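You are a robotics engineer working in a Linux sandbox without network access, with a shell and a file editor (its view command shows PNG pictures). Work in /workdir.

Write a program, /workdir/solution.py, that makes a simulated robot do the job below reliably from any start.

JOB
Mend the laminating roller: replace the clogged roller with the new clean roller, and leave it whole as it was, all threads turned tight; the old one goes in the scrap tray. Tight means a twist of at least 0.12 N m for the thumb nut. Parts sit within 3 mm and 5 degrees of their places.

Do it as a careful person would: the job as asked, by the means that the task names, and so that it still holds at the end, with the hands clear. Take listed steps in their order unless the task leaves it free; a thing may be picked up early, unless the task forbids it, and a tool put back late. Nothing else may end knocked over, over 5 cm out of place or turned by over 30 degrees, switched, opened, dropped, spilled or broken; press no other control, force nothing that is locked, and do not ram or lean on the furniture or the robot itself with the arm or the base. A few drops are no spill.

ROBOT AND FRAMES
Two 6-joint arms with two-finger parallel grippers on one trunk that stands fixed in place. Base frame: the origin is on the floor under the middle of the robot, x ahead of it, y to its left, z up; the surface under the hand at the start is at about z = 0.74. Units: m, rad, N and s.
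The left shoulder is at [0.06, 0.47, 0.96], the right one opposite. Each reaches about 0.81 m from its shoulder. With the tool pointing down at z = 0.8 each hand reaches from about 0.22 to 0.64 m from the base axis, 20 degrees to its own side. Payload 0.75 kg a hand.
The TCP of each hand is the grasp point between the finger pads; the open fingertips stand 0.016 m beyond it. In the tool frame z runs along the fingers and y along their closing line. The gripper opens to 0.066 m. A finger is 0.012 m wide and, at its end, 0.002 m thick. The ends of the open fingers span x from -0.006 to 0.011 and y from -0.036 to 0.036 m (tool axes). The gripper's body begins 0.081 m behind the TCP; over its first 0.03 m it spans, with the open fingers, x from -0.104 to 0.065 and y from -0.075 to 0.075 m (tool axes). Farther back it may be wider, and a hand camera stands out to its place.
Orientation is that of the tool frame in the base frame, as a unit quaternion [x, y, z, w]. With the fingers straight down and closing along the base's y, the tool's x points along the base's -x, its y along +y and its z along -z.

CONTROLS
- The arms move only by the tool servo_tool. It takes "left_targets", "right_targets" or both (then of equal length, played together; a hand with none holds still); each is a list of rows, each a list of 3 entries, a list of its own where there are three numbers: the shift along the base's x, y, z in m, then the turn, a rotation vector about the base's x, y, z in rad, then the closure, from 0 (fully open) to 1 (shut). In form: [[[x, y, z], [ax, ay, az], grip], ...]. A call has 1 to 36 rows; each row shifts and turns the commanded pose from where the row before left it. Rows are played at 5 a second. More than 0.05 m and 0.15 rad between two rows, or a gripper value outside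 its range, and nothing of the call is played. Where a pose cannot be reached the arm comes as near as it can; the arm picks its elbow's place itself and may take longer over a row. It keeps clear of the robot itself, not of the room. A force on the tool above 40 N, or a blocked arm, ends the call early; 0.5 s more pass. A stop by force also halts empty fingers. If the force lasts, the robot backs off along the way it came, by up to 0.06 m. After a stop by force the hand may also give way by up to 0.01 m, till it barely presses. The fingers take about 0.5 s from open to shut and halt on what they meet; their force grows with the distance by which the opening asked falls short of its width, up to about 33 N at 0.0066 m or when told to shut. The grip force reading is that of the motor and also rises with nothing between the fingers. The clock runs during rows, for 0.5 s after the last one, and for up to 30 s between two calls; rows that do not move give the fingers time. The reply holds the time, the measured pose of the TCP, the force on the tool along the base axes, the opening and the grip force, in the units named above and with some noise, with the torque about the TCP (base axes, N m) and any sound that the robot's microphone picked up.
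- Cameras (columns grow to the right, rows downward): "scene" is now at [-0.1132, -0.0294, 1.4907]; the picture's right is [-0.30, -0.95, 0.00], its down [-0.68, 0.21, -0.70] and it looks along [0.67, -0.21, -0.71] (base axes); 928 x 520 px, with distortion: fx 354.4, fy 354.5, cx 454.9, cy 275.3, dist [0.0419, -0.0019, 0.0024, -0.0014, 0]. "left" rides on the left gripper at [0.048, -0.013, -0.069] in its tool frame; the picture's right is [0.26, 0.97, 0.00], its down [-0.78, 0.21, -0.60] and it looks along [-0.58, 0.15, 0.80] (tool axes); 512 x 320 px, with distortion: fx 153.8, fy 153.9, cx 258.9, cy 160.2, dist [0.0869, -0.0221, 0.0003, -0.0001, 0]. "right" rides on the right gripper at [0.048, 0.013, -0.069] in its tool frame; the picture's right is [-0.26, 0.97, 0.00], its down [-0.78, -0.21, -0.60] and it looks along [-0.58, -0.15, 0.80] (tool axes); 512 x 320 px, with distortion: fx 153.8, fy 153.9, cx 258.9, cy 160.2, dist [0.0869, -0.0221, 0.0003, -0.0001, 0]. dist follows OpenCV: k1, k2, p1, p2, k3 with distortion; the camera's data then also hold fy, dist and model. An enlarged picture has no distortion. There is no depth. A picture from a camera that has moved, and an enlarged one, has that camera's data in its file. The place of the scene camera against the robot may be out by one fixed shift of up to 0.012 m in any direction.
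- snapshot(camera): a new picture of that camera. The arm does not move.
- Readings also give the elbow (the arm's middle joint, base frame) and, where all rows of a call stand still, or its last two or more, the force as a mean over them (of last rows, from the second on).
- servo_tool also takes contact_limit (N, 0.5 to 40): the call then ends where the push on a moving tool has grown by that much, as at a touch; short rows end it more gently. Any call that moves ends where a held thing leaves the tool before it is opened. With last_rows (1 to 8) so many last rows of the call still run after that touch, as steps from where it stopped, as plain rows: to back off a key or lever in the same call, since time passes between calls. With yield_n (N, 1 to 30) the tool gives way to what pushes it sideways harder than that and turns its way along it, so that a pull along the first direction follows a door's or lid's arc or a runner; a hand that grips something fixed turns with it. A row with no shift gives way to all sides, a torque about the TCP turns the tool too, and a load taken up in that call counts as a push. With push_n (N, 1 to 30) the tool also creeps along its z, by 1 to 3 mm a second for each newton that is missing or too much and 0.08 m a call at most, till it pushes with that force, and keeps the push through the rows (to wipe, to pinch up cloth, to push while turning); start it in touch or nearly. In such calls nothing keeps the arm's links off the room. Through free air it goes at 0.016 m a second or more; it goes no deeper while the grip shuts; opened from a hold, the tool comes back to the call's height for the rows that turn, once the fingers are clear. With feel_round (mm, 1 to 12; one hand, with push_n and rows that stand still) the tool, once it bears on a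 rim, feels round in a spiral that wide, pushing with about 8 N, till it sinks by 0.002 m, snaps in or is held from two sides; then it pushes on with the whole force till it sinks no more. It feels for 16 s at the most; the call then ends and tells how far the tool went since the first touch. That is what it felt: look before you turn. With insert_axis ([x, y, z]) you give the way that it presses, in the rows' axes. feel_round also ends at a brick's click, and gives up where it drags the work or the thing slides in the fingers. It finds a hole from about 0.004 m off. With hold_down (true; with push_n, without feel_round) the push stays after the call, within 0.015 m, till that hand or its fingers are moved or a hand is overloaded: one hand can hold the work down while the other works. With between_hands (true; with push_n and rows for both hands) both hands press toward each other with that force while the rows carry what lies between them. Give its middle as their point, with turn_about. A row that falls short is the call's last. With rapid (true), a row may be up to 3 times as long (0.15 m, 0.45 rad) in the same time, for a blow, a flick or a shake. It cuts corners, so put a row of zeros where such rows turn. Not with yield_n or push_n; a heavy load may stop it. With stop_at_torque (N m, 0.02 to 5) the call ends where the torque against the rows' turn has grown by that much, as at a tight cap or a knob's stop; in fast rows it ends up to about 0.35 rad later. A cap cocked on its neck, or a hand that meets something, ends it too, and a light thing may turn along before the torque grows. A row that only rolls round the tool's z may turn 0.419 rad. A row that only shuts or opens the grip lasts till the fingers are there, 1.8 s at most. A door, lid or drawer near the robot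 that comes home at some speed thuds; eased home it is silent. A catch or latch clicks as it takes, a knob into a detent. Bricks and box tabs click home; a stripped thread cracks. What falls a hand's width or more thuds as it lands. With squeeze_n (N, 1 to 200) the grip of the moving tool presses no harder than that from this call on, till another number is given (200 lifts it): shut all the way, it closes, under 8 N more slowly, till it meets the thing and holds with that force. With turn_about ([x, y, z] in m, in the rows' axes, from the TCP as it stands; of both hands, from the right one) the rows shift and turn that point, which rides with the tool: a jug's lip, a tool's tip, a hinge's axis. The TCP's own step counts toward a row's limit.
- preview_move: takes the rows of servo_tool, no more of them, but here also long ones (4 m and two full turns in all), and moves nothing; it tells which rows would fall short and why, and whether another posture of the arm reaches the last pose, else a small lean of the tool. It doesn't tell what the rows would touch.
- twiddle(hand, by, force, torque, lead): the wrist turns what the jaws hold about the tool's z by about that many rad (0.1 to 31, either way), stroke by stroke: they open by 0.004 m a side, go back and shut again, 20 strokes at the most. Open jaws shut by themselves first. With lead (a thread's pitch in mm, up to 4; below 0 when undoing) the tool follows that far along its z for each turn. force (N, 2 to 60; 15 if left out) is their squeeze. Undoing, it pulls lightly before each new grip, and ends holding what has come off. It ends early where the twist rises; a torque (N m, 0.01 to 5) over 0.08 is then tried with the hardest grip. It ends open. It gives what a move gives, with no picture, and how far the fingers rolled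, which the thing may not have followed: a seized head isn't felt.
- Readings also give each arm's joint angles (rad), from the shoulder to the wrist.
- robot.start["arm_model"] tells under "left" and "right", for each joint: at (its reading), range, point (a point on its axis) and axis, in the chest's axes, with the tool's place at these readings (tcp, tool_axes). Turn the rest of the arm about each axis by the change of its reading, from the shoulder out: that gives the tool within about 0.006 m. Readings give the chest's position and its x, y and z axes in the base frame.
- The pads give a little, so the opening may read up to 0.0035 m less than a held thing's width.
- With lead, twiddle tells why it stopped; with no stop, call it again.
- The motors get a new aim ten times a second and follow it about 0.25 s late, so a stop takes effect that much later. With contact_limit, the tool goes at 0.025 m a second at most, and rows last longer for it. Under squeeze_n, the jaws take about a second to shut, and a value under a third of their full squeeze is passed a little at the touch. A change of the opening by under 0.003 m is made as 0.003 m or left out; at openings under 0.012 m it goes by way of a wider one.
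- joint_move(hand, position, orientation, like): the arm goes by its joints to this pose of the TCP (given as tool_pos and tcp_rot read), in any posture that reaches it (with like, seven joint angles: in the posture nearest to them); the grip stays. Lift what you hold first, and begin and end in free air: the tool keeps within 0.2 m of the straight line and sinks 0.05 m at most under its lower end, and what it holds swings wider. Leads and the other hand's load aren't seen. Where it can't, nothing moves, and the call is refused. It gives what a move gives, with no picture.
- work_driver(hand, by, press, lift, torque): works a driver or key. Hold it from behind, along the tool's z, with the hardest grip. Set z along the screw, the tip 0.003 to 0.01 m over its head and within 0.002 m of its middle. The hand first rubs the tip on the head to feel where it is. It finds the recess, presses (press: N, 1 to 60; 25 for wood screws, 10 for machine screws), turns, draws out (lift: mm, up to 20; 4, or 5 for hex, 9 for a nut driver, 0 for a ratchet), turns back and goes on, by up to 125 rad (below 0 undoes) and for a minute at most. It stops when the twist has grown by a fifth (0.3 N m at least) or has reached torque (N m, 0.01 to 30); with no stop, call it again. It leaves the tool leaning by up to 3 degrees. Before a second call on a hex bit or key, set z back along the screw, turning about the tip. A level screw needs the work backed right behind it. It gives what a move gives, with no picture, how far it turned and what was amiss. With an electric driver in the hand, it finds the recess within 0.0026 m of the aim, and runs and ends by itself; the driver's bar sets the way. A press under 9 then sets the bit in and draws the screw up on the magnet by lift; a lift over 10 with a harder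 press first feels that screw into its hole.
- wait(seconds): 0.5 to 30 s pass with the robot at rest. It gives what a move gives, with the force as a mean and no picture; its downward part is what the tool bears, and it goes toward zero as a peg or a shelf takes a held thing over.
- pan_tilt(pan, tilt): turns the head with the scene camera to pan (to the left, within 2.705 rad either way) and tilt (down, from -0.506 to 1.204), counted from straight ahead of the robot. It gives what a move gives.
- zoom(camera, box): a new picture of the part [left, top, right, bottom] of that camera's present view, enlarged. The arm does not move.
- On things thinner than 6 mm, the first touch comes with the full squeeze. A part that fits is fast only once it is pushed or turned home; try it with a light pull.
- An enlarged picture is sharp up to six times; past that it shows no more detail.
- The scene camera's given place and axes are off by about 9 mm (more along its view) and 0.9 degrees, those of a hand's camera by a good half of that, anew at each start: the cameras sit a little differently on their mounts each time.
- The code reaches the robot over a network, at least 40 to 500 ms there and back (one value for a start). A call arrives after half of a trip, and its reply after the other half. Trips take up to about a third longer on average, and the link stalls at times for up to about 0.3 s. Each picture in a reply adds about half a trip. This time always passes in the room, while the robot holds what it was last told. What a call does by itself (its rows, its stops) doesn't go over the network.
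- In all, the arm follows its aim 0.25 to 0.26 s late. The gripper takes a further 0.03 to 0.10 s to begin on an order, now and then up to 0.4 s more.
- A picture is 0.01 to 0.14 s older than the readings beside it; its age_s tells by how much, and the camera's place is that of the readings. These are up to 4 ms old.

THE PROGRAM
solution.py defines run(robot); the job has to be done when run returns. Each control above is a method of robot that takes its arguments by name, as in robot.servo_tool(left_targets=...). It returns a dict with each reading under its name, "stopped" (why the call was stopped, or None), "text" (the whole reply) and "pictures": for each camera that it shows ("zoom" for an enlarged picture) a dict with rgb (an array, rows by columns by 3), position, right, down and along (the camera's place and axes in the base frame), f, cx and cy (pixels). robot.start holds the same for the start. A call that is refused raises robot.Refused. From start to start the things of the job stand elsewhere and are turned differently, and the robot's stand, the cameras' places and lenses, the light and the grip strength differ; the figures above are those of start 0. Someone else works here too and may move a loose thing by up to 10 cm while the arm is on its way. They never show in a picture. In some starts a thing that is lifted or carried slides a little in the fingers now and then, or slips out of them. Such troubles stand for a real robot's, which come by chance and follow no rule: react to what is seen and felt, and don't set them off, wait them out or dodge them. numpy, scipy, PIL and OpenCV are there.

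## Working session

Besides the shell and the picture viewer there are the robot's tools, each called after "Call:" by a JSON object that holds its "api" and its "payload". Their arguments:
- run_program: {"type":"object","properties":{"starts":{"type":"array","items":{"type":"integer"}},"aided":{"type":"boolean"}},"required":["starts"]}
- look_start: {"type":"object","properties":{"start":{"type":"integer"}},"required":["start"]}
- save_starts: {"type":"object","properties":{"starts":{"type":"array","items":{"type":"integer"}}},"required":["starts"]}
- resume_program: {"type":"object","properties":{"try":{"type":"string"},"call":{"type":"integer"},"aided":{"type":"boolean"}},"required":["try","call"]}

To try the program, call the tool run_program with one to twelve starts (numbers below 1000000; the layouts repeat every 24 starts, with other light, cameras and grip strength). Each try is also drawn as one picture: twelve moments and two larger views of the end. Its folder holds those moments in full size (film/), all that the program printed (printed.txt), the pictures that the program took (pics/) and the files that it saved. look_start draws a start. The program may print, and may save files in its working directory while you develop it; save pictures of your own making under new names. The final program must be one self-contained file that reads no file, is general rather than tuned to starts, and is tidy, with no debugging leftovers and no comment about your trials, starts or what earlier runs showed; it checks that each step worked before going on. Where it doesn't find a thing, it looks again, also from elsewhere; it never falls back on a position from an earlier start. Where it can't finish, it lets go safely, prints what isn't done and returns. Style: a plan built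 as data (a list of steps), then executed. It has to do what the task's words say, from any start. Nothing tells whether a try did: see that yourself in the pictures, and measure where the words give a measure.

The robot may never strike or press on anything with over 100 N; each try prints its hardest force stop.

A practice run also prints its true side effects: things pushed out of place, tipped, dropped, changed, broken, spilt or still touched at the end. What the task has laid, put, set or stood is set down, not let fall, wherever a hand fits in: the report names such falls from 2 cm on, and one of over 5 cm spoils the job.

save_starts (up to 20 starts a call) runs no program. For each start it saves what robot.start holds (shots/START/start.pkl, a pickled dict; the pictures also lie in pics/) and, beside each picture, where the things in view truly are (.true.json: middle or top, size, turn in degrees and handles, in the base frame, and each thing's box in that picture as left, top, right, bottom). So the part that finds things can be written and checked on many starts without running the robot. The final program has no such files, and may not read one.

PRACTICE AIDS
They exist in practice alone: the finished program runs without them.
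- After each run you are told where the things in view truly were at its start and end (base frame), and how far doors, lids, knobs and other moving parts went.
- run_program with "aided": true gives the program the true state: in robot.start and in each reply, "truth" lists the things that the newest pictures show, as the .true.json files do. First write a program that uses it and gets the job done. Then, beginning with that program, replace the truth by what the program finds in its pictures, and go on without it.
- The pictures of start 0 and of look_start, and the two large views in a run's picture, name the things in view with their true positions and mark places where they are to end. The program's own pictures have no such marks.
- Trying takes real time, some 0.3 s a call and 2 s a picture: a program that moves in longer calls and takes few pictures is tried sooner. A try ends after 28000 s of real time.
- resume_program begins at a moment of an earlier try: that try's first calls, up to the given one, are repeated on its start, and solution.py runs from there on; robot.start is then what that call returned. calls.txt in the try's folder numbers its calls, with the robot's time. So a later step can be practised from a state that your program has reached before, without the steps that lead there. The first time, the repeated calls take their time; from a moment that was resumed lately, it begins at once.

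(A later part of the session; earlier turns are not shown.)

```bash
cd /workdir; cat src/p7_job.py
```

```text
# -------------------------------------------------------------------- the job

STROKE = 2.6            # the wrist turns the nut from this angle on one side to the same on the other
PITCH = 0.001
TIGHT = 0.2             # twist beyond that of the freely running nut, in N m
TRIES = 5


def side_of(arm):
    return 1 if arm.hand == "left" else -1


class Job:
    def __init__(self, robot):
        self.link = Link(robot)
        self.arms = [Arm(self.link, hand) for hand in SHOULDER]
        self.room = Room()
        self.camera = None                  # the scene camera's whole view
        self.camera_shift = np.zeros(3)     # from its given to its true place
        self.nut_arm = self.thread = self.nut_lean = None
        self.roller_arm = self.roller_hold = self.roller_side = self.roller_lean = self.axle_tip = None

    # -- looking

    def face(self, pan):
        self.link("pan_tilt", pan=pan, tilt=0.88)
        picture = self.link("snapshot", camera="scene")["pictures"]["scene"]
        self.camera = self.scene_view(picture, bench_colour(picture["rgb"]))

    def scene_view(self, picture, bench):
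        axes = np.array([picture["right"], picture["down"], picture["along"]])
        view = View(picture, picture["position"] + self.camera_shift, axes, bench)
        for arm in self.arms:
            pos, rot = arm.pose()
            joints = [pos - 0.11 * rot[:, 2], pos - 0.21 * rot[:, 2], np.array(arm.reading("elbow")), SHOULDER[arm.hand]]
            solids = [cylinder(Part(a, unit(a - b)), norm(a - b), 0.045) for a, b in zip(joints, joints[1:])]
            solids += [pos + points @ rot.T for points in (FINGER_POINTS, BODY_POINTS)]
            if arm.load:
                solids.append(cylinder(moved(arm.hold, pos, rot), KINDS[arm.load].length))
            for solid in solids:
                view.hide(solid, 0.016 * view.scale(pos))
        return view

    def picture(self, aside=0.0):
        """An enlarged view of the bench round the work, or as far as this to its left."""
        focus = np.array([0.45, 0, 0]) if self.room.axle is None else self.room.axle
        corners = focus + aside * Y + np.array([[x, y, z] for x, z in ((-0.21, TABLE), (0.24, 0.83)) for y in (-0.33, 0.33)])
        size = np.array(self.camera.hidden.shape[::-1])
        return self.scene_view(self.link.zoom("scene", self.camera.project(corners), size, 6), self.camera.bench)

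    def look(self, aside=0.0):
        carrier = self.carrier()
        return self.room.update(self.picture(aside), carrier and carrier.load)

    def look_from_above(self, arm, place):
        """Look at the bench round a place through a hand's camera."""
        rot = tool(arm.bearing(place), 0.0)
        self.travel(self.use(arm), at_height(place - 0.2 * heading(arm.bearing(place)), 1.02), rot)
        self.calibrate(arm)
        pos, rot = arm.pose()
        view = arm.eye.without_fingers(arm.eye.view(rot.T @ (at_height(place, TABLE) - pos), 0.13))
        view.place, view.axes = pos - arm.offset + rot @ view.place, view.axes @ rot.T
        return self.room.update(view)

    def find(self, name):
        """Make sure that a loose part's place is known, looking from elsewhere where it is not in view."""
        if name in self.look() or name in self.room.parts:
            return
        for arm in self.arms:
            self.park(arm)
        if any(name in self.look(aside) for aside in (0, -0.3)):
            return
        for arm, step in product(self.arms, ([0.08, 0, 0], [-0.08, 0.12, 0], [0.08, 0.15, 0])):
            if name in self.look_from_above(arm, self.room.axle + np.array(step) * [1, side_of(arm), 0]):
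                return
        raise Trouble(f"the {name} is nowhere to be seen")

    def calibrate(self, arm):
        """Set the hand's camera by its fingers, with another background behind them until they show plainly."""
        start, rot = arm.pose()
        for step in range(5):
            if arm.eye.trust > 0.82:
                break
            if step:
                arm.move(start + step * (0.025 * Z - 0.02 * heading(arm.bearing(start))), rot)
            arm.eye.calibrate()
        if norm(arm.pose()[0] - start) > 0.01:
            arm.move(start, rot)
        if not arm.eye.trust:
            raise Trouble(f"the {arm.hand} camera does not show the fingers plainly")

    def sight(self, arm, looks, guess, doubt, plumb=False, **options):
        """Measure a part with the hand's camera; with plumb it is known to stand upright."""
        pos, rot = arm.pose()
        seen = arm.eye.measure(looks, moved(guess, -rot.T @ pos, rot.T), doubt, **options)
        if seen and plumb:
            arm.plumb(seen.axis)
        return seen and moved(seen, *arm.pose())

    def regard(self, arm, fine=False):
        """Measure how the carried part lies in the fingers."""
        looks = LOOKS[arm.load]
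        hold = (arm.eye.measure(looks, arm.hold, 0.005, fine=fine and arm.load != NUT)
                or arm.eye.measure(looks, arm.hold, 0.015, swings=grid([0], span(0.75, 0.15), [0])))
        if hold is None and fine:
            raise Trouble(f"the {arm.load} does not show in the fingers")
        arm.hold = hold or arm.hold

    # -- moving about

    def carrier(self):
        return next((arm for arm in self.arms if arm.load), None)

    def use(self, arm):
        for other in self.arms:
            if other is not arm:
                self.park(other)
        return arm

    def park(self, arm):
        if not arm.parked:
            self.travel(arm, arm.rest, tool(0))
            arm.park()

    def travel(self, arm, pos, rot):
        """Go up, over and down to a pose, as high as the things on the way demand."""
        here, axes = arm.pose()
        if norm(level(pos - here)) > 0.04 or norm(turn_vector(rot @ axes.T)) > 0.4:
            space = Space(self.room)
            for height in (TRANSIT, 0.97, 1.02, 1.08):
                ends = [(at_height(p, max(p[2], height)), r) for p, r in ((here, axes), (pos, rot))]
                way = arm.line(*(arm.as_read(*end) for end in ends))
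                if min(space.clearance(p - arm.offset, arm.upright(p) @ r) for p, r in way) > 0.025:
                    break
            if ends[0][0][2] > here[2] + 0.005:
                arm.move(*ends[0])
            arm.move(*ends[1])
        arm.move(pos, rot)

    def lower(self, arm, pos, rot):
        """Lower the carried part until something bears it; give how far above pos that was."""
        for height in np.arange(0.006, -0.022, -0.003):
            arm.move(pos + height * Z, rot, learn=False)
            above = arm.pose()[0][2] - pos[2]
            if above - height > 0.005:
                arm.move(pos + (above - 0.002) * Z, rot, learn=False)
                return above
        raise Trouble(f"nothing bears the {arm.load}")

    def let_go(self, arm):
        arm.jaws(OPEN)
        pos, rot = arm.pose()
        arm.move(pos + way_out(rot), rot)

    # -- picking up and setting down

    def grip(self, arm, name, hold, stance):
        """Close the fingers on a part, steering by the hand's camera; give the part as it was last seen."""
        self.use(arm).jaws(OPEN)
        part, side = moved(stance.part, arm.offset), stance.rot[:, 1]
        pos, rot = pose_for(hold, part, side)
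        self.travel(arm, pos + way_out(rot), rot)
        self.calibrate(arm)
        upright = is_standing(part)
        for doubt, back in ((0.025, 0.45), (0.008, 0.1), (0.004, 0)):
            swings = np.outer([0] if upright else span(8 * doubt, 0.1), rot[2])
            part = self.sight(arm, LOOKS[name], part, doubt, upright and name != NUT, swings=swings)
            if part is None:
                if name not in self.room.mounted:
                    self.room.forget(name)
                raise Trouble(f"the {name} is not where it was")
            pos, rot = pose_for(hold, Part(part.top, Z if upright else part.axis), side)
            arm.move(pos + back * way_out(rot), rot) if back else arm.settle(pos, rot, 0.0015)
        arm.jaws(SHUT)
        if not arm.gripping():
            raise Trouble(f"the fingers missed the {name}")
        arm.offset[2] = part.top[2] - stance.part.top[2]
        arm.load, arm.hold = name, hold
        self.room.forget(name)
        return part

    def place(self, arm, goals):
        """Set the carried part down on the best of goals(), which are looked at again from close by."""
        name, waiting = arm.load, None
        for _ in range(4):
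            stance = Space(self.room).stance(arm.hand, arm.hold, goals())
            if stance is None:
                raise Trouble(f"the {arm.hand} hand cannot set the {name} down there")
            pos, rot = stance.pos + arm.offset, stance.rot
            there = waiting is not None and norm(pos + way_out(rot) - waiting) < 0.035
            waiting = pos + way_out(rot)
            self.travel(arm, waiting, rot)
            if there:
                break
            self.look()
            self.regard(arm)
        arm.move(pos + 0.012 * Z, rot)
        if self.lower(arm, pos, rot) > 0.011:
            self.room.shunned.append(stance.part.top)
            raise Trouble(f"the {name} met something on its way down")
        self.let_go(arm)
        self.room.parts[name] = stance.part

    def spots(self, arm, name, fit=lambda spot: True):
        """A few free places that this arm can set its load down on: standing and fit, or else lying."""
        space, free = Space(self.room, without=[name]), free_spots(self.room, name, side_of(arm))
        found = list(islice((spot for spot in free if space.stance(arm.hand, arm.hold, [spot]) and fit(spot)), 5))
        if found or name == NUT:
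            return found
        return [lying(spot.top, arm.bearing(spot.top) + np.pi + a, ROLLER_LENGTH)
                for spot, a in product(free[:12], (0, 0.5, -0.5))]

    def fetch(self, name, merit):
        """Get a loose part into a grip that merit(arm, hold) rates, by way of the bench if need be."""
        for _ in range(4):
            arm = self.carrier()
            if arm is None:
                self.find(name)
                arm = self.pick(name, merit)
            if merit(arm, arm.hold) is not None:
                return arm
            good = [(other.hand, hold) for other, hold in product(self.arms, holds_for(name, Part(Z, Z)))
                    if merit(other, hold) is not None]
            space = Space(self.room)
            self.place(arm, lambda: self.spots(arm, name, lambda spot: any(
                space.stance(hand, hold, [spot]) for hand, hold in good)))
        raise Trouble(f"there is no good grip on the {name}")

    def pick(self, name, merit):
        part, space = self.room.parts[name], Space(self.room, without=[name])
        choices = []
        for arm, hold in product(self.arms, holds_for(name, part)):
            stance = space.stance(arm.hand, hold, ends_of(name, part))
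            worth = stance and merit(arm, hold)
            if stance and worth is None:
                halfway = space.stance(arm.hand, hold, free_spots(self.room, name, side_of(arm))[::8])
                worth = halfway.score - 10 if halfway else None if is_standing(part) else -20
            if worth is not None:
                choices.append((stance.score + worth, arm, hold, stance))
        if not choices:
            raise Trouble(f"no hand can get at the {name}")
        _, arm, hold, stance = max(choices, key=lambda choice: choice[0])
        self.grip(arm, name, hold, stance)
        pos, rot = arm.pose()
        arm.move(pos + 0.05 * Z, rot)
        self.regard(arm)
        return arm

    # -- work at the axle

    def feel_down(self, arm, pos, depth):
        """Sink to this depth under pos in short steps.  Give None, or the place where something stopped it."""
        lag, step = 0.0, 0.002
        now = touch = arm.pose()[0]
        while now[2] > pos[2] - depth:
            arm.nudge(0.5 * level(pos - now) - step * Z)
            before, now = now, arm.pose()[0]
            lag = max(lag + step - (before[2] - now[2]), 0)
            if before[2] > pos[2]:
                touch = now
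            if lag > 0.0055:
                return touch
        return None

    def feed(self, arm, tip, side, depth):
        """Put the carried part's bore over the axle's tip, trying round about it until the part sinks."""
        length = KINDS[arm.load].length
        spots = grid(span(0.007, 0.0005), span(0.007, 0.0005), [0])
        chance = 1 / (1 + (spots ** 2).sum(1) / 0.0025 ** 2) ** 3
        catches = norm(spots[:, None] - spots[None], axis=2) < 0.0013
        pos, rot = pose_for(arm.hold, Part(tip + length * Z, Z), side)
        self.travel(arm, pos + 0.02 * Z, rot)
        hold = None
        for attempt in range(24):
            if attempt % 4 == 0 or hold is None:
                self.regard(arm, fine=True)
                if hold and not alike(arm.hold, hold, 0.3):
                    raise Trouble(f"the {arm.load} has turned in the fingers")
                hold = hold or arm.hold
            centre, rot = pose_for(arm.hold, Part(tip + length * Z, Z), side)
            pos = centre + spots[np.argmax(catches @ chance)]
            arm.move(pos + 0.005 * Z, rot, step=0.006)
            arm.settle(pos + 0.005 * Z, rot, 0.0008)
            touch = self.feel_down(arm, pos, depth)
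            if touch is None:
                self.regard(arm, fine=True)
                foot = below_top(moved(arm.hold, *arm.pose()), length)
                if foot[2] < tip[2] - depth + 0.0015 and norm(level(foot - tip)) < 0.009:
                    return
                touch = arm.pose()[0]
            chance *= 1 - 0.8 * np.exp(-(norm(level(centre + spots - touch), axis=1) / 0.0015) ** 4)
            arm.move(at_height(pos, centre[2] + 0.008), rot, step=0.006)
        raise Trouble(f"the {arm.load} does not go on the axle")

    def nut_pose(self, nut, end):
        """The tool pose that grips the nut at one end of the wrist's stroke."""
        side = (tool(self.nut_arm.bearing(self.room.axle)) @ turn_z(end * STROKE))[:, 1]
        return pose_for(NUT_HOLD, Part(nut.top, Z), side)

    def reach_nut(self):
        """Bring the open fingers round the nut on the axle."""
        arm = self.use(self.nut_arm)
        arm.lean = self.nut_lean
        arm.jaws(OPEN)
        pos, rot = self.nut_pose(self.thread, -1)
        if norm(arm.pose()[0] - pos) > 0.015:
            self.travel(arm, pos + 0.03 * Z, rot)
        nut = self.sight(arm, LOOKS[NUT], moved(self.thread, 0.003 * Z), 0.008)
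        if nut is None:
            raise Trouble("the nut does not show on the axle")
        arm.move(*self.nut_pose(nut, -1))
        return nut

    def regrip_nut(self, nut, end):
        """Swing the open fingers to one end of the stroke and shut them on the nut; give the nut as seen."""
        arm = self.nut_arm
        arm.jaws(AJAR)
        arm.roll(inverse(arm.hand, *arm.as_read(*self.nut_pose(nut, end)))[5] - arm.joints()[5])
        nut = self.sight(arm, LOOKS[NUT], Part(nut.top, Z), 0.005, lean=0.02) or nut
        arm.settle(*self.nut_pose(nut, end))
        arm.jaws(SHUT)
        if not arm.gripping():
            raise Trouble("the fingers missed the nut")
        return nut

    def unscrew(self, nut):
        """Undo the nut stroke by stroke, until a light pull lifts it off."""
        arm = self.nut_arm
        for _ in range(14):
            nut = self.regrip_nut(nut, 1)
            arm.roll(-2 * STROKE)
            pos, rot = arm.pose()
            arm.push(0.014 * Z)
            if arm.pose()[0][2] > pos[2] + 0.005:
                arm.push(0.008 * Z)
                if arm.pose()[0][2] > pos[2] + 0.011:
                    arm.load, arm.hold = NUT, NUT_HOLD
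                    self.room.forget(NUT)
                    arm.move(pos + 0.04 * Z, rot)
                    return self.regard(arm)
                arm.push(-0.008 * Z)
            arm.push(-0.0132 * Z)
        raise Trouble("the nut does not come off")

    def drive_nut(self, gap, running):
        """One stroke of screwing on, slower as the twist rises.  True once the nut is tight."""
        arm, turned, pressed = self.nut_arm, 0.0, 0.0
        step = quick = 1.3 if gap > 0.0025 else 0.26
        while turned + step < 2 * STROKE + 0.01:
            arm.roll(step, advance=step * PITCH / (2 * np.pi))
            turned += step
            twist = arm.reading("moment")[2]
            extra = twist - np.median(running)
            pressed = pressed + step if extra > 0.14 and step < quick else 0.0
            if extra > TIGHT or pressed > 0.5:
                return True
            if extra < 0.06:
                running.append(twist)
            step = quick if extra < 0.06 else 0.05
        return False

    # -- the steps of the plan

    def survey(self):
        for arm in self.arms:
            arm.park()
            arm.closure = OPEN
            arm.play([arm.aim] * 2, squeeze_n=200)
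            arm.parked = True
        for pan in (0.0, -0.4, 0.4):
            try:
                self.face(pan)
                self.look()
            except Trouble:
                continue
            if self.room.tray:
                return
        raise Trouble("the laminating roller and the scrap tray are not both in view")

    def measure_thread(self):
        arm = self.nut_arm = min(self.arms, key=lambda arm: norm(SHOULDER[arm.hand] - self.room.axle))
        nut = self.room.seat(NUT)
        pos, rot = self.nut_pose(nut, 0)
        self.travel(arm, pos + 0.05 * Z, rot)
        self.calibrate(arm)
        for doubt, above in ((0.035, 0.03), (0.008, 0.006), (0.004, 0)):
            swings = grid(span(2 * doubt, 0.06), span(2 * doubt, 0.06), [0])
            nut = self.sight(arm, NUT_ON_ROLLER, nut, doubt, plumb=True, swings=swings)
            if nut is None:
                raise Trouble("the hand's camera does not show the nut")
            if above:
                pos, rot = self.nut_pose(nut, -1)
                arm.move(pos + above * Z, rot)
        self.thread, self.nut_lean = nut, arm.lean
        arm.offset = (nut.top[2] - NUT_TOP) * Z
        error = level(nut.top - self.room.axle)
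        self.camera_shift += error
        self.camera.place = self.camera.place + error
        self.room.shift(error)

    def take_nut_off(self):
        if NUT in self.room.mounted:
            self.unscrew(self.reach_nut())
        if self.nut_arm.load:
            self.look()
            self.place(self.nut_arm, lambda: self.spots(self.nut_arm, NUT))

    def tray_merit(self, arm, hold):
        stance = Space(self.room, without=[OLD]).stance(arm.hand, hold, self.tray_goals(hold))
        return stance and stance.score

    def tray_goals(self, hold):
        return tray_spots(self.room, upright=0 < -hold.axis[0] < 0.8)

    def pull_old_roller_off(self):
        """Pull the roller off with a grip that also suits the clean one, noting where it leaves the axle."""
        if OLD not in self.room.mounted:
            return
        self.look()
        choices = []
        for arm, hold in product(self.arms, STANDING_HOLDS):
            stance = Space(self.room, at_axle=True).stance(arm.hand, hold, [self.room.seat(OLD)], lift=0.1)
            if stance:
                clean = self.room.parts.get(NEW)
                pick = clean and is_standing(clean) and Space(self.room, [NEW]).stance(arm.hand, hold, [clean])
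                later = [-3 if merit is None else merit for merit in (pick.score if pick else None, self.tray_merit(arm, hold))]
                choices.append((stance.score + 0.5 * sum(later) - abs(hold.axis[0] + 0.53), arm, hold, stance))
        if not choices:
            raise Trouble("no hand can get at the clogged roller")
        _, arm, hold, stance = max(choices, key=lambda choice: choice[0])
        seated = self.grip(arm, OLD, hold, stance)
        arm.offset = seated.top - stance.part.top
        self.regard(arm, fine=True)
        if norm(np.cross(arm.hold.top - hold.top + 0.03 * (hold.axis - arm.hold.axis), hold.axis)) > 0.0035:
            arm.eye.trust = min(arm.eye.trust, 0.75)
            self.leave_on_axle(arm, "the clogged roller is not in the middle of the fingers")
        arm.plumb(arm.hold.axis)
        pos, rot = arm.pose()
        tip_height = moved(arm.hold, pos, rot).top[2] + AXLE_TIP - SEAT - ROLLER_LENGTH
        self.roller_arm, self.roller_hold, self.roller_side, self.roller_lean = arm, hold, rot[:, 1], arm.lean
        self.axle_tip = at_height(seated.top, tip_height)
        for rise in (0.025, 0.05, 0.072, 0.09, 0.11):
            arm.move(pos + rise * Z, rot, step=0.006, learn=False)
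            if arm.pose()[0][2] < pos[2] + rise - 0.014:
                arm.move(pos + 0.004 * Z, rot, step=0.006, learn=False)
                self.leave_on_axle(arm, "the clogged roller sticks on the axle")
            if rise == 0.072:
                self.regard(arm, fine=True)
                self.axle_tip = at_height(below_top(moved(arm.hold, *arm.pose()), ROLLER_LENGTH), tip_height)

    def leave_on_axle(self, arm, reason):
        self.room.mount(arm.load)
        arm.jaws(OPEN)
        raise Trouble(reason)

    def old_roller_in_tray(self):
        part = self.room.parts.get(OLD)
        return part is not None and self.room.in_tray(below_top(part, ROLLER_LENGTH / 2))

    def scrap_old_roller(self):
        if not self.carrier():
            self.find(OLD)
        if not self.old_roller_in_tray():
            arm = self.fetch(OLD, self.tray_merit)
            self.place(arm, lambda: self.tray_goals(arm.hold))
            self.look()
        if not self.old_roller_in_tray():
            raise Trouble("the clogged roller is not in the tray")

    def put_clean_roller_on(self):
        arm = self.roller_arm
        seat = Part(self.axle_tip + (SEAT + ROLLER_LENGTH - AXLE_TIP) * Z, Z)
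        if NEW not in self.room.mounted:
            self.fetch(NEW, lambda other, hold: 0 if other is arm and alike(hold, self.roller_hold, 0.13) else None)
            arm.lean = self.roller_lean
            self.feed(arm, self.axle_tip, self.roller_side, 0.006)
            start, rot = arm.pose()
            pos = at_height(start, seat.top[2] - (rot @ arm.hold.top)[2])
            for height in np.linspace(start[2] - pos[2], 0.009, 5)[1:]:
                arm.move(pos + height * Z, rot, step=0.005, learn=False)
                if arm.pose()[0][2] > pos[2] + height + 0.012:
                    raise Trouble("the clean roller sticks on the axle")
            self.lower(arm, pos, rot)
            self.room.mount(NEW)
            self.let_go(arm)
        self.use(arm).lean = self.roller_lean
        pos, rot = pose_for(self.roller_hold, seat, self.roller_side)
        self.travel(arm, pos + way_out(rot), rot)
        seen = self.sight(arm, LOOKS[NEW], seat, 0.01)
        if seen is None or norm(seen.top - seat.top) > 0.01:
            self.room.forget(NEW)
            raise Trouble("the clean roller does not show on its seat")

    def screw_nut_on(self):
        arm = self.nut_arm
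        if NUT in self.room.mounted:
            nut = self.regrip_nut(self.reach_nut(), -1)
        else:
            self.fetch(NUT, lambda other, hold: 0 if other is arm and alike(hold, NUT_HOLD, 0.2) else None)
            arm.lean = self.nut_lean
            tip = self.thread.top + (AXLE_TIP - NUT_TOP) * Z
            self.feed(arm, tip, self.nut_pose(self.thread, -1)[1][:, 1], 0.003)
            nut = moved(arm.hold, *arm.pose())
            arm.load = None
            self.room.mount(NUT)
        running, was_tight = [0.07], False
        for stroke in range(18):
            gap = nut.top[2] - self.thread.top[2]
            press = 0.004 * Z * (gap > 0.004)
            if press.any():
                arm.push(-press)
            tight = self.drive_nut(0 if was_tight else gap, running)
            if tight and was_tight:
                break
            arm.jaws(AJAR)
            if press.any():
                arm.push(press)
            nut, was_tight = self.regrip_nut(nut, -1), tight
            if stroke >= 6 and nut.top[2] - self.thread.top[2] > 0.006:
                break
        else:
            raise Trouble("the nut does not come tight")
        if nut.top[2] - self.thread.top[2] > 0.0035:
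            self.unscrew(nut)
            raise Trouble("the nut did not run down its thread")
        self.let_go(arm)

    def clear_and_check(self):
        for arm in self.arms:
            self.park(arm)
        self.look()
        if not self.old_roller_in_tray():
            self.scrap_old_roller()
            for arm in self.arms:
                self.park(arm)

    # -- when a step fails

    def recover(self):
        """Let go of what is not being carried, withdraw, and see what has become of a part that slipped."""
        for arm in self.arms:
            lost = arm.load if not arm.gripping() else None
            if arm.load and not lost:
                pos, rot = arm.pose()
                arm.move(at_height(pos, max(pos[2], TRANSIT)), rot, step=0.008)
                self.regard(arm)
            elif not arm.parked and self.room.axle is not None:
                self.let_go(arm)
                self.park(arm)
            if lost:
                self.room.view = self.picture()
                self.room.mount(lost) if self.room.on_axle(lost) else self.room.forget(lost)

    def give_up(self):
        arm = self.carrier()
        if arm:
            self.place(arm, lambda: self.spots(arm, arm.load))
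        self.recover()


PLAN = [
    ("look over the bench", Job.survey),
    ("measure the nut on the axle", Job.measure_thread),
    ("unscrew the thumb nut and lay it aside", Job.take_nut_off),
    ("pull the clogged roller off the axle", Job.pull_old_roller_off),
    ("set the clogged roller down in the scrap tray", Job.scrap_old_roller),
    ("slide the clean roller on the axle", Job.put_clean_roller_on),
    ("screw the thumb nut on and tighten it", Job.screw_nut_on),
    ("clear the hands and check the work", Job.clear_and_check),
]


def attempt(action, job):
    """Carry out an action; True if it worked."""
    try:
        action(job)
        return True
    except Trouble as trouble:
        print(f"Trouble: {trouble}.")
        return False


def carry_out(action, job):
    for _ in range(TRIES):
        if attempt(action, job):
            return True
        attempt(Job.recover, job) or attempt(Job.recover, job)
    return False


def run(robot):
    job = Job(robot)
    for index, (_, action) in enumerate(PLAN):
        if not carry_out(action, job):
            attempt(Job.give_up, job)
            print("Not done: " + "; ".join(title for title, _ in PLAN[index:]) + ".")
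            return
    print("Done: the clean roller is on, its nut is tight and the clogged roller is in the scrap tray.")
```

```bash
cd /workdir; cat src/p1_geometry.py src/p4_arm.py
```

```text
"""Replace the clogged roller of a laminating roller that is held in a vice.

The scene camera maps the bench, the hand cameras measure each part before and
after it is gripped, and a small planner picks grips that keep the hand clear
of everything else.  The job itself is the list PLAN at the end of the file.
"""
from collections import namedtuple
from itertools import islice, product

import cv2
import numpy as np
from numpy.linalg import norm
from scipy.ndimage import map_coordinates
from scipy.spatial.transform import Rotation

# ------------------------------------------------------------------ the parts

TABLE = 0.74            # height of the bench top
RADIUS = 0.0123         # of rollers and nut
ROLLER_LENGTH = 0.075
NUT_HEIGHT = 0.014
SEAT = 0.770            # height of the washer that a roller rests on
AXLE_TIP = 0.857
NUT_TOP = SEAT + ROLLER_LENGTH + 0.001 + NUT_HEIGHT
TRAY = np.array([0.130, 0.100, 0.032])
TRAY_FLOOR = TABLE + 0.004

X, Y, Z = np.eye(3)
Part = namedtuple("Part", "top axis")   # middle of the upper face, and the way it faces
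Kind = namedtuple("Kind", "colour length")
NUT, OLD, NEW = "thumb nut", "clogged roller", "clean roller"
KINDS = {NUT: Kind("brass", NUT_HEIGHT), OLD: Kind("resin", ROLLER_LENGTH), NEW: Kind("steel", ROLLER_LENGTH)}


class Trouble(Exception):
    """A step did not work; it may be tried again."""


# ------------------------------------------------------------------- geometry

def unit(v):
    return np.asarray(v, float) / norm(v)


def turn(vector):
    return Rotation.from_rotvec(np.array(vector, float)).as_matrix()


def turn_vector(matrix):
    return Rotation.from_matrix(matrix).as_rotvec()


def turn_y(angle):
    c, s = np.cos(angle), np.sin(angle)
    return np.array([[c, 0, s], [0, 1, 0], [-s, 0, c]])


def turn_z(angle):
    c, s = np.cos(angle), np.sin(angle)
    return np.array([[c, -s, 0], [s, c, 0], [0, 0, 1]])


def turn_between(a, b):
    """The smallest rotation that takes direction a to direction b."""
    w = np.cross(a, b)
    return turn(w / max(norm(w), 1e-12) * np.arctan2(norm(w), a @ b))


def across(a):
    """Two unit vectors square to a and to each other."""
    u = unit(np.cross(a, X if abs(a[0]) < 0.8 else Y))
    return u, np.cross(a, u)


def level(v):
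    return np.asarray(v) * [1, 1, 0]


def at_height(p, z):
    return np.array([p[0], p[1], z])


def heading(angle):
    return np.array([np.cos(angle), np.sin(angle), 0])


def grid(*axes):
    return np.stack(np.meshgrid(*axes, indexing="ij"), -1).reshape(-1, len(axes))


def span(reach, step):
    return np.arange(-round(reach / step), round(reach / step) + 1) * step


def moved(part, shift, rot=np.eye(3)):
    return Part(shift + rot @ part.top, rot @ part.axis)


def below_top(part, depth):
    return part.top - depth * part.axis


def tool(yaw, tilt=0.0):
    """Tool axes with the fingers down, swung forward by tilt toward the heading yaw."""
    return turn_z(yaw) @ turn_y(-tilt) @ np.diag([-1.0, 1.0, -1.0])


# ----------------------------------------------------------------- kinematics

SHOULDER = {"left": np.array([0.06, 0.47, 0.96]), "right": np.array([0.06, -0.47, 0.96])}
UPPER_ARM, ARM_BEND, FOREARM, HAND_LENGTH = 0.30594, 0.1974, 0.3, 0.1997
WRIST_REACH = 0.598


def forward(hand, q):
    upper = turn_z(q[0]) @ turn_y(q[1] + ARM_BEND)
    fore = turn_z(q[0]) @ turn_y(q[1] + q[2])
    rot = fore @ turn_z(q[3]) @ turn_y(q[4]) @ turn_z(q[5])
    return SHOULDER[hand] + UPPER_ARM * upper[:, 2] + FOREARM * fore[:, 2] + HAND_LENGTH * rot[:, 2], rot


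def wrist(hand, pos, rot):
    """The wrist's place as seen from the shoulder."""
    return pos - HAND_LENGTH * rot[:, 2] - SHOULDER[hand]


def inverse(hand, pos, rot):
    w = wrist(hand, pos, rot)
    cos = np.clip((w @ w - UPPER_ARM ** 2 - FOREARM ** 2) / (2 * UPPER_ARM * FOREARM), -1, 0.9995)
    bend = np.arccos(cos)
    waist = np.arctan2(w[1], w[0])
    lift = np.arctan2(norm(w[:2]), w[2]) - np.arctan2(FOREARM * np.sin(bend), UPPER_ARM + FOREARM * cos)
    m = (turn_z(waist) @ turn_y(lift + bend)).T @ rot
    return np.array([waist, lift - ARM_BEND, bend + ARM_BEND, np.arctan2(m[1, 2], m[0, 2]),
                     np.arccos(np.clip(m[2, 2], -1, 1)), np.arctan2(m[2, 1], -m[2, 0])])


def jacobian(hand, q):
    pos, rot = forward(hand, q)
    moved = [forward(hand, q + step) for step in 1e-6 * np.eye(6)]
    return np.array([np.r_[p - pos, turn_vector(r @ rot.T)] for p, r in moved]).T / 1e-6


def within_reach(hand, pos, rot):
    """The same tool axes, leaned away from the shoulder as far as the arm's length demands."""
    out = pos - SHOULDER[hand]
    cos = (out @ out + HAND_LENGTH ** 2 - WRIST_REACH ** 2) / (2 * norm(out) * HAND_LENGTH)
    excess = np.arccos(rot[:, 2] @ unit(out)) - np.arccos(np.clip(cos, -1, 1))
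    return turn(unit(np.cross(rot[:, 2], out)) * excess) @ rot if excess > 0 else rot


# ------------------------------------------------------------------- the arms

PLAY = np.array([0.006, 0.014, 0.003, 0.002, 0.002, 0.004])     # what friction costs each joint, in rad
WRIST_JOINTS = [2, 3, 4, 5]                                     # these have little play
POSE_WEIGHTS = np.r_[[1 / 0.0002] * 3, [1 / 0.01] * 3]
OPEN, AJAR, SHUT = 0.28, 0.45, 1.0


class Link:
    """The robot's controls, with its newest readings."""

    def __init__(self, robot):
        self.robot, self.state = robot, robot.start

    def __call__(self, control, **arguments):
        try:
            reply = getattr(self.robot, control)(**arguments)
        except self.robot.Refused as refusal:
            raise Trouble(f"{control} was refused: {refusal}") from None
        if "left_tool_pos" in reply:
            self.state = reply
        return reply

    def zoom(self, camera, pixels, size, most):
        """An enlarged picture that takes in these pixels."""
        half = size * np.clip(np.max(np.ptp(pixels, axis=0) / size), 1 / most, 1) / 2
        middle = np.clip((pixels.min(0) + pixels.max(0)) / 2, half, size - half)
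        box = np.round(np.r_[middle - half, middle + half]).astype(int).tolist()
        return self("zoom", camera=camera, box=box)["pictures"]["zoom"]


class Arm:
    """One arm.  Its poses are the motors' readings, set upright by the lean that its camera has seen."""

    def __init__(self, link, hand):
        self.link, self.hand, self.eye = link, hand, Eye(link, hand)
        self.rest = SHOULDER[hand] + [0.27, 0, 0.16]
        self.parked = False
        self.aim = self.read()          # the pose last commanded
        self.closure = 0.0
        self.sag = np.zeros(6)          # the joints' readings less their commands
        self.lean = np.zeros(3)         # from the read to the true tool axes, seen along the arm
        self.offset = np.zeros(3)       # where this hand reads a place, less where the room has it
        self.load = self.hold = None    # the name of what it carries, and how that lies in the tool frame

    def reading(self, name):
        return self.link.state[f"{self.hand}_{name}"]

    def read(self):
        return np.array(self.reading("tool_pos")), Rotation.from_quat(self.reading("tcp_rot")).as_matrix()

    def joints(self):
        return inverse(self.hand, *self.read())

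    def bearing(self, pos):
        out = pos - SHOULDER[self.hand]
        return np.arctan2(out[1], out[0])

    def upright(self, pos):
        return turn(turn_z(self.bearing(pos)) @ self.lean)

    def pose(self):
        pos, rot = self.read()
        return pos, self.upright(pos) @ rot

    def as_read(self, pos, rot):
        return pos, within_reach(self.hand, pos, self.upright(pos).T @ rot)

    def plumb(self, axis):
        """Learn the lean from an axis in the tool frame that is truly vertical."""
        pos, rot = self.read()
        self.lean = turn_z(-self.bearing(pos)) @ turn_vector(turn_between(rot @ axis, Z))

    def park(self):
        """Go to the rest pose by the joints, which also makes the commanded pose known again."""
        pos, rot = self.read()
        rot = tool(0) if rot[2, 2] > -0.9 else rot
        ways = [(self.rest, tool(0))]
        if pos[2] < 1.06 and norm(level(pos - self.rest)) > 0.05:
            ways.insert(0, (at_height(pos, 1.08), within_reach(self.hand, at_height(pos, 1.08), rot)))
        for pos, rot in ways:
            reply = self.link("joint_move", hand=self.hand, position=pos.tolist(),
                              orientation=Rotation.from_matrix(rot).as_quat().tolist())
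            if reply["stopped"]:
                self.aim = self.read()
                raise Trouble(reply["stopped"])
            self.aim = pos, rot
        self.sag = self.joints() - inverse(self.hand, *self.aim)
        self.parked = True

    def play(self, poses, **options):
        """Command these poses one after another."""
        self.parked = False
        for first in range(0, len(poses), 36):
            rows, aim = [], self.aim
            for pos, rot in poses[first:first + 36]:
                rows.append([(pos - aim[0]).tolist(), turn_vector(rot @ aim[1].T).tolist(), self.closure])
                aim = pos, rot
            reply = self.link("servo_tool", **{self.hand + "_targets": rows}, **options)
            self.aim = self.read() if reply["stopped"] else aim
            if self.load and self.reading("gripper_width") < 0.012:
                raise Trouble(f"the {self.load} slipped out of the fingers")
            if reply["stopped"]:
                raise Trouble(reply["stopped"])

    def play_joints(self, path):
        poses, last = [], inverse(self.hand, *self.aim)
        for q in path:
            (p0, r0), (p1, r1) = forward(self.hand, last), forward(self.hand, q)
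            count = int(max(norm(p1 - p0) / 0.04, norm(turn_vector(r1 @ r0.T)) / 0.125)) + 1
            poses += [forward(self.hand, last + (q - last) * (i + 1) / count) for i in range(count)]
            last = q
        self.play(poses)

    def follow(self, poses, learn=True):
        """Follow poses given as read, leading each joint by its play, and end with the joints relaxed."""
        path = np.array([inverse(self.hand, *self.aim)] + [inverse(self.hand, *pose) - self.sag for pose in poses])
        lead = np.clip(np.diff(path, axis=0) / 0.0005, -1, 1) * PLAY
        self.play_joints([*(path[1:] + lead), path[-1] + lead[-1], path[-1] + lead[-1], path[-1]])
        if learn:
            self.sag = self.joints() - path[-1]

    def line(self, start, end, step=0.02):
        """Poses on the straight line between two poses given as read, eased at both ends."""
        (p0, r0), (p1, r1) = start, end
        q0, q1 = inverse(self.hand, p0, r0), inverse(self.hand, p1, r1)
        swing = turn_vector(r1 @ r0.T)
        by_joints = norm(swing) > 0.3 or abs(q1[5] - q0[5]) > 1.5
        count = int(max(norm(p1 - p0) / step, norm(swing) / 0.085, np.abs(q1 - q0).max() / 0.085)) + 2
        poses = []
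        for t in np.arange(1, count + 1) / count:
            t -= 0.4 * np.sin(2 * np.pi * t) / (2 * np.pi)
            pos = p0 + (p1 - p0) * t
            rot = forward(self.hand, q0 + (q1 - q0) * t)[1] if by_joints else turn(swing * t) @ r0
            poses.append((pos, within_reach(self.hand, pos, rot)))
        return poses

    def expected(self):
        return forward(self.hand, inverse(self.hand, *self.aim) + self.sag)

    def move(self, pos, rot, step=0.02, learn=True):
        self.follow(self.line(self.expected(), self.as_read(pos, rot), step), learn)

    def joint_step(self, error, joints):
        slope = jacobian(self.hand, self.joints())
        step = np.zeros(6)
        step[joints] = np.linalg.lstsq(slope[:, joints] * POSE_WEIGHTS[:, None], error * POSE_WEIGHTS, rcond=None)[0]
        return step, norm((slope @ step - error)[3:])

    def settle(self, pos, rot, within=0.001):
        """Creep up on a pose, by the elbow and wrist alone where they can do it."""
        pos, rot = self.as_read(pos, rot)
        wiggle = np.r_[0, 0, 0, 0, 0, 0.05]
        for _ in range(12):
            now, axes = self.read()
            error = np.r_[pos - now, turn_vector(rot @ axes.T)]
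            if norm(error[:2]) < within and abs(error[2]) < 0.0015 and norm(error[3:]) < 0.02:
                break
            for more in ([], [0], [1], [0, 1]):
                step, slant = self.joint_step(error, more + WRIST_JOINTS)
                if slant < 0.015:
                    break
            q = inverse(self.hand, *self.aim) + step * (0.8 if norm(error[:3]) > 0.003 else 0.55)
            kick = q + 0.75 * np.clip(step / 0.001, -1, 1) * PLAY
            self.play_joints([kick + wiggle, kick - wiggle] + [kick] * bool(more) + [q])
        self.sag = self.joints() - inverse(self.hand, *self.aim)

    def nudge(self, shift):
        """A short shift by the elbow and wrist alone."""
        step = self.joint_step(np.r_[shift, 0, 0, 0], WRIST_JOINTS)[0]
        q = inverse(self.hand, *self.aim)
        self.play_joints([q + step / 2, q + step])

    def push(self, shift):
        """Shift the command, whether or not the hand can follow."""
        pos, rot = self.aim
        self.play([(pos + shift * t, rot) for t in (0.33, 0.66, 1, 1, 1)])

    def roll(self, angle, advance=0.0):
        """Turn about the tool's z, going forward along it by advance."""
        pos, rot = self.aim
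        count = int(abs(angle) / 0.4) + 1
        self.play([(pos + rot[:, 2] * advance * t, rot @ turn_z(angle * t)) for t in np.arange(1, count + 1) / count])

    def jaws(self, closure):
        if closure < SHUT:
            self.load = None
        self.closure = closure
        self.play([self.aim] * 4)

    def gripping(self):
        return self.closure == SHUT and 0.018 < self.reading("gripper_width") < 0.029
```

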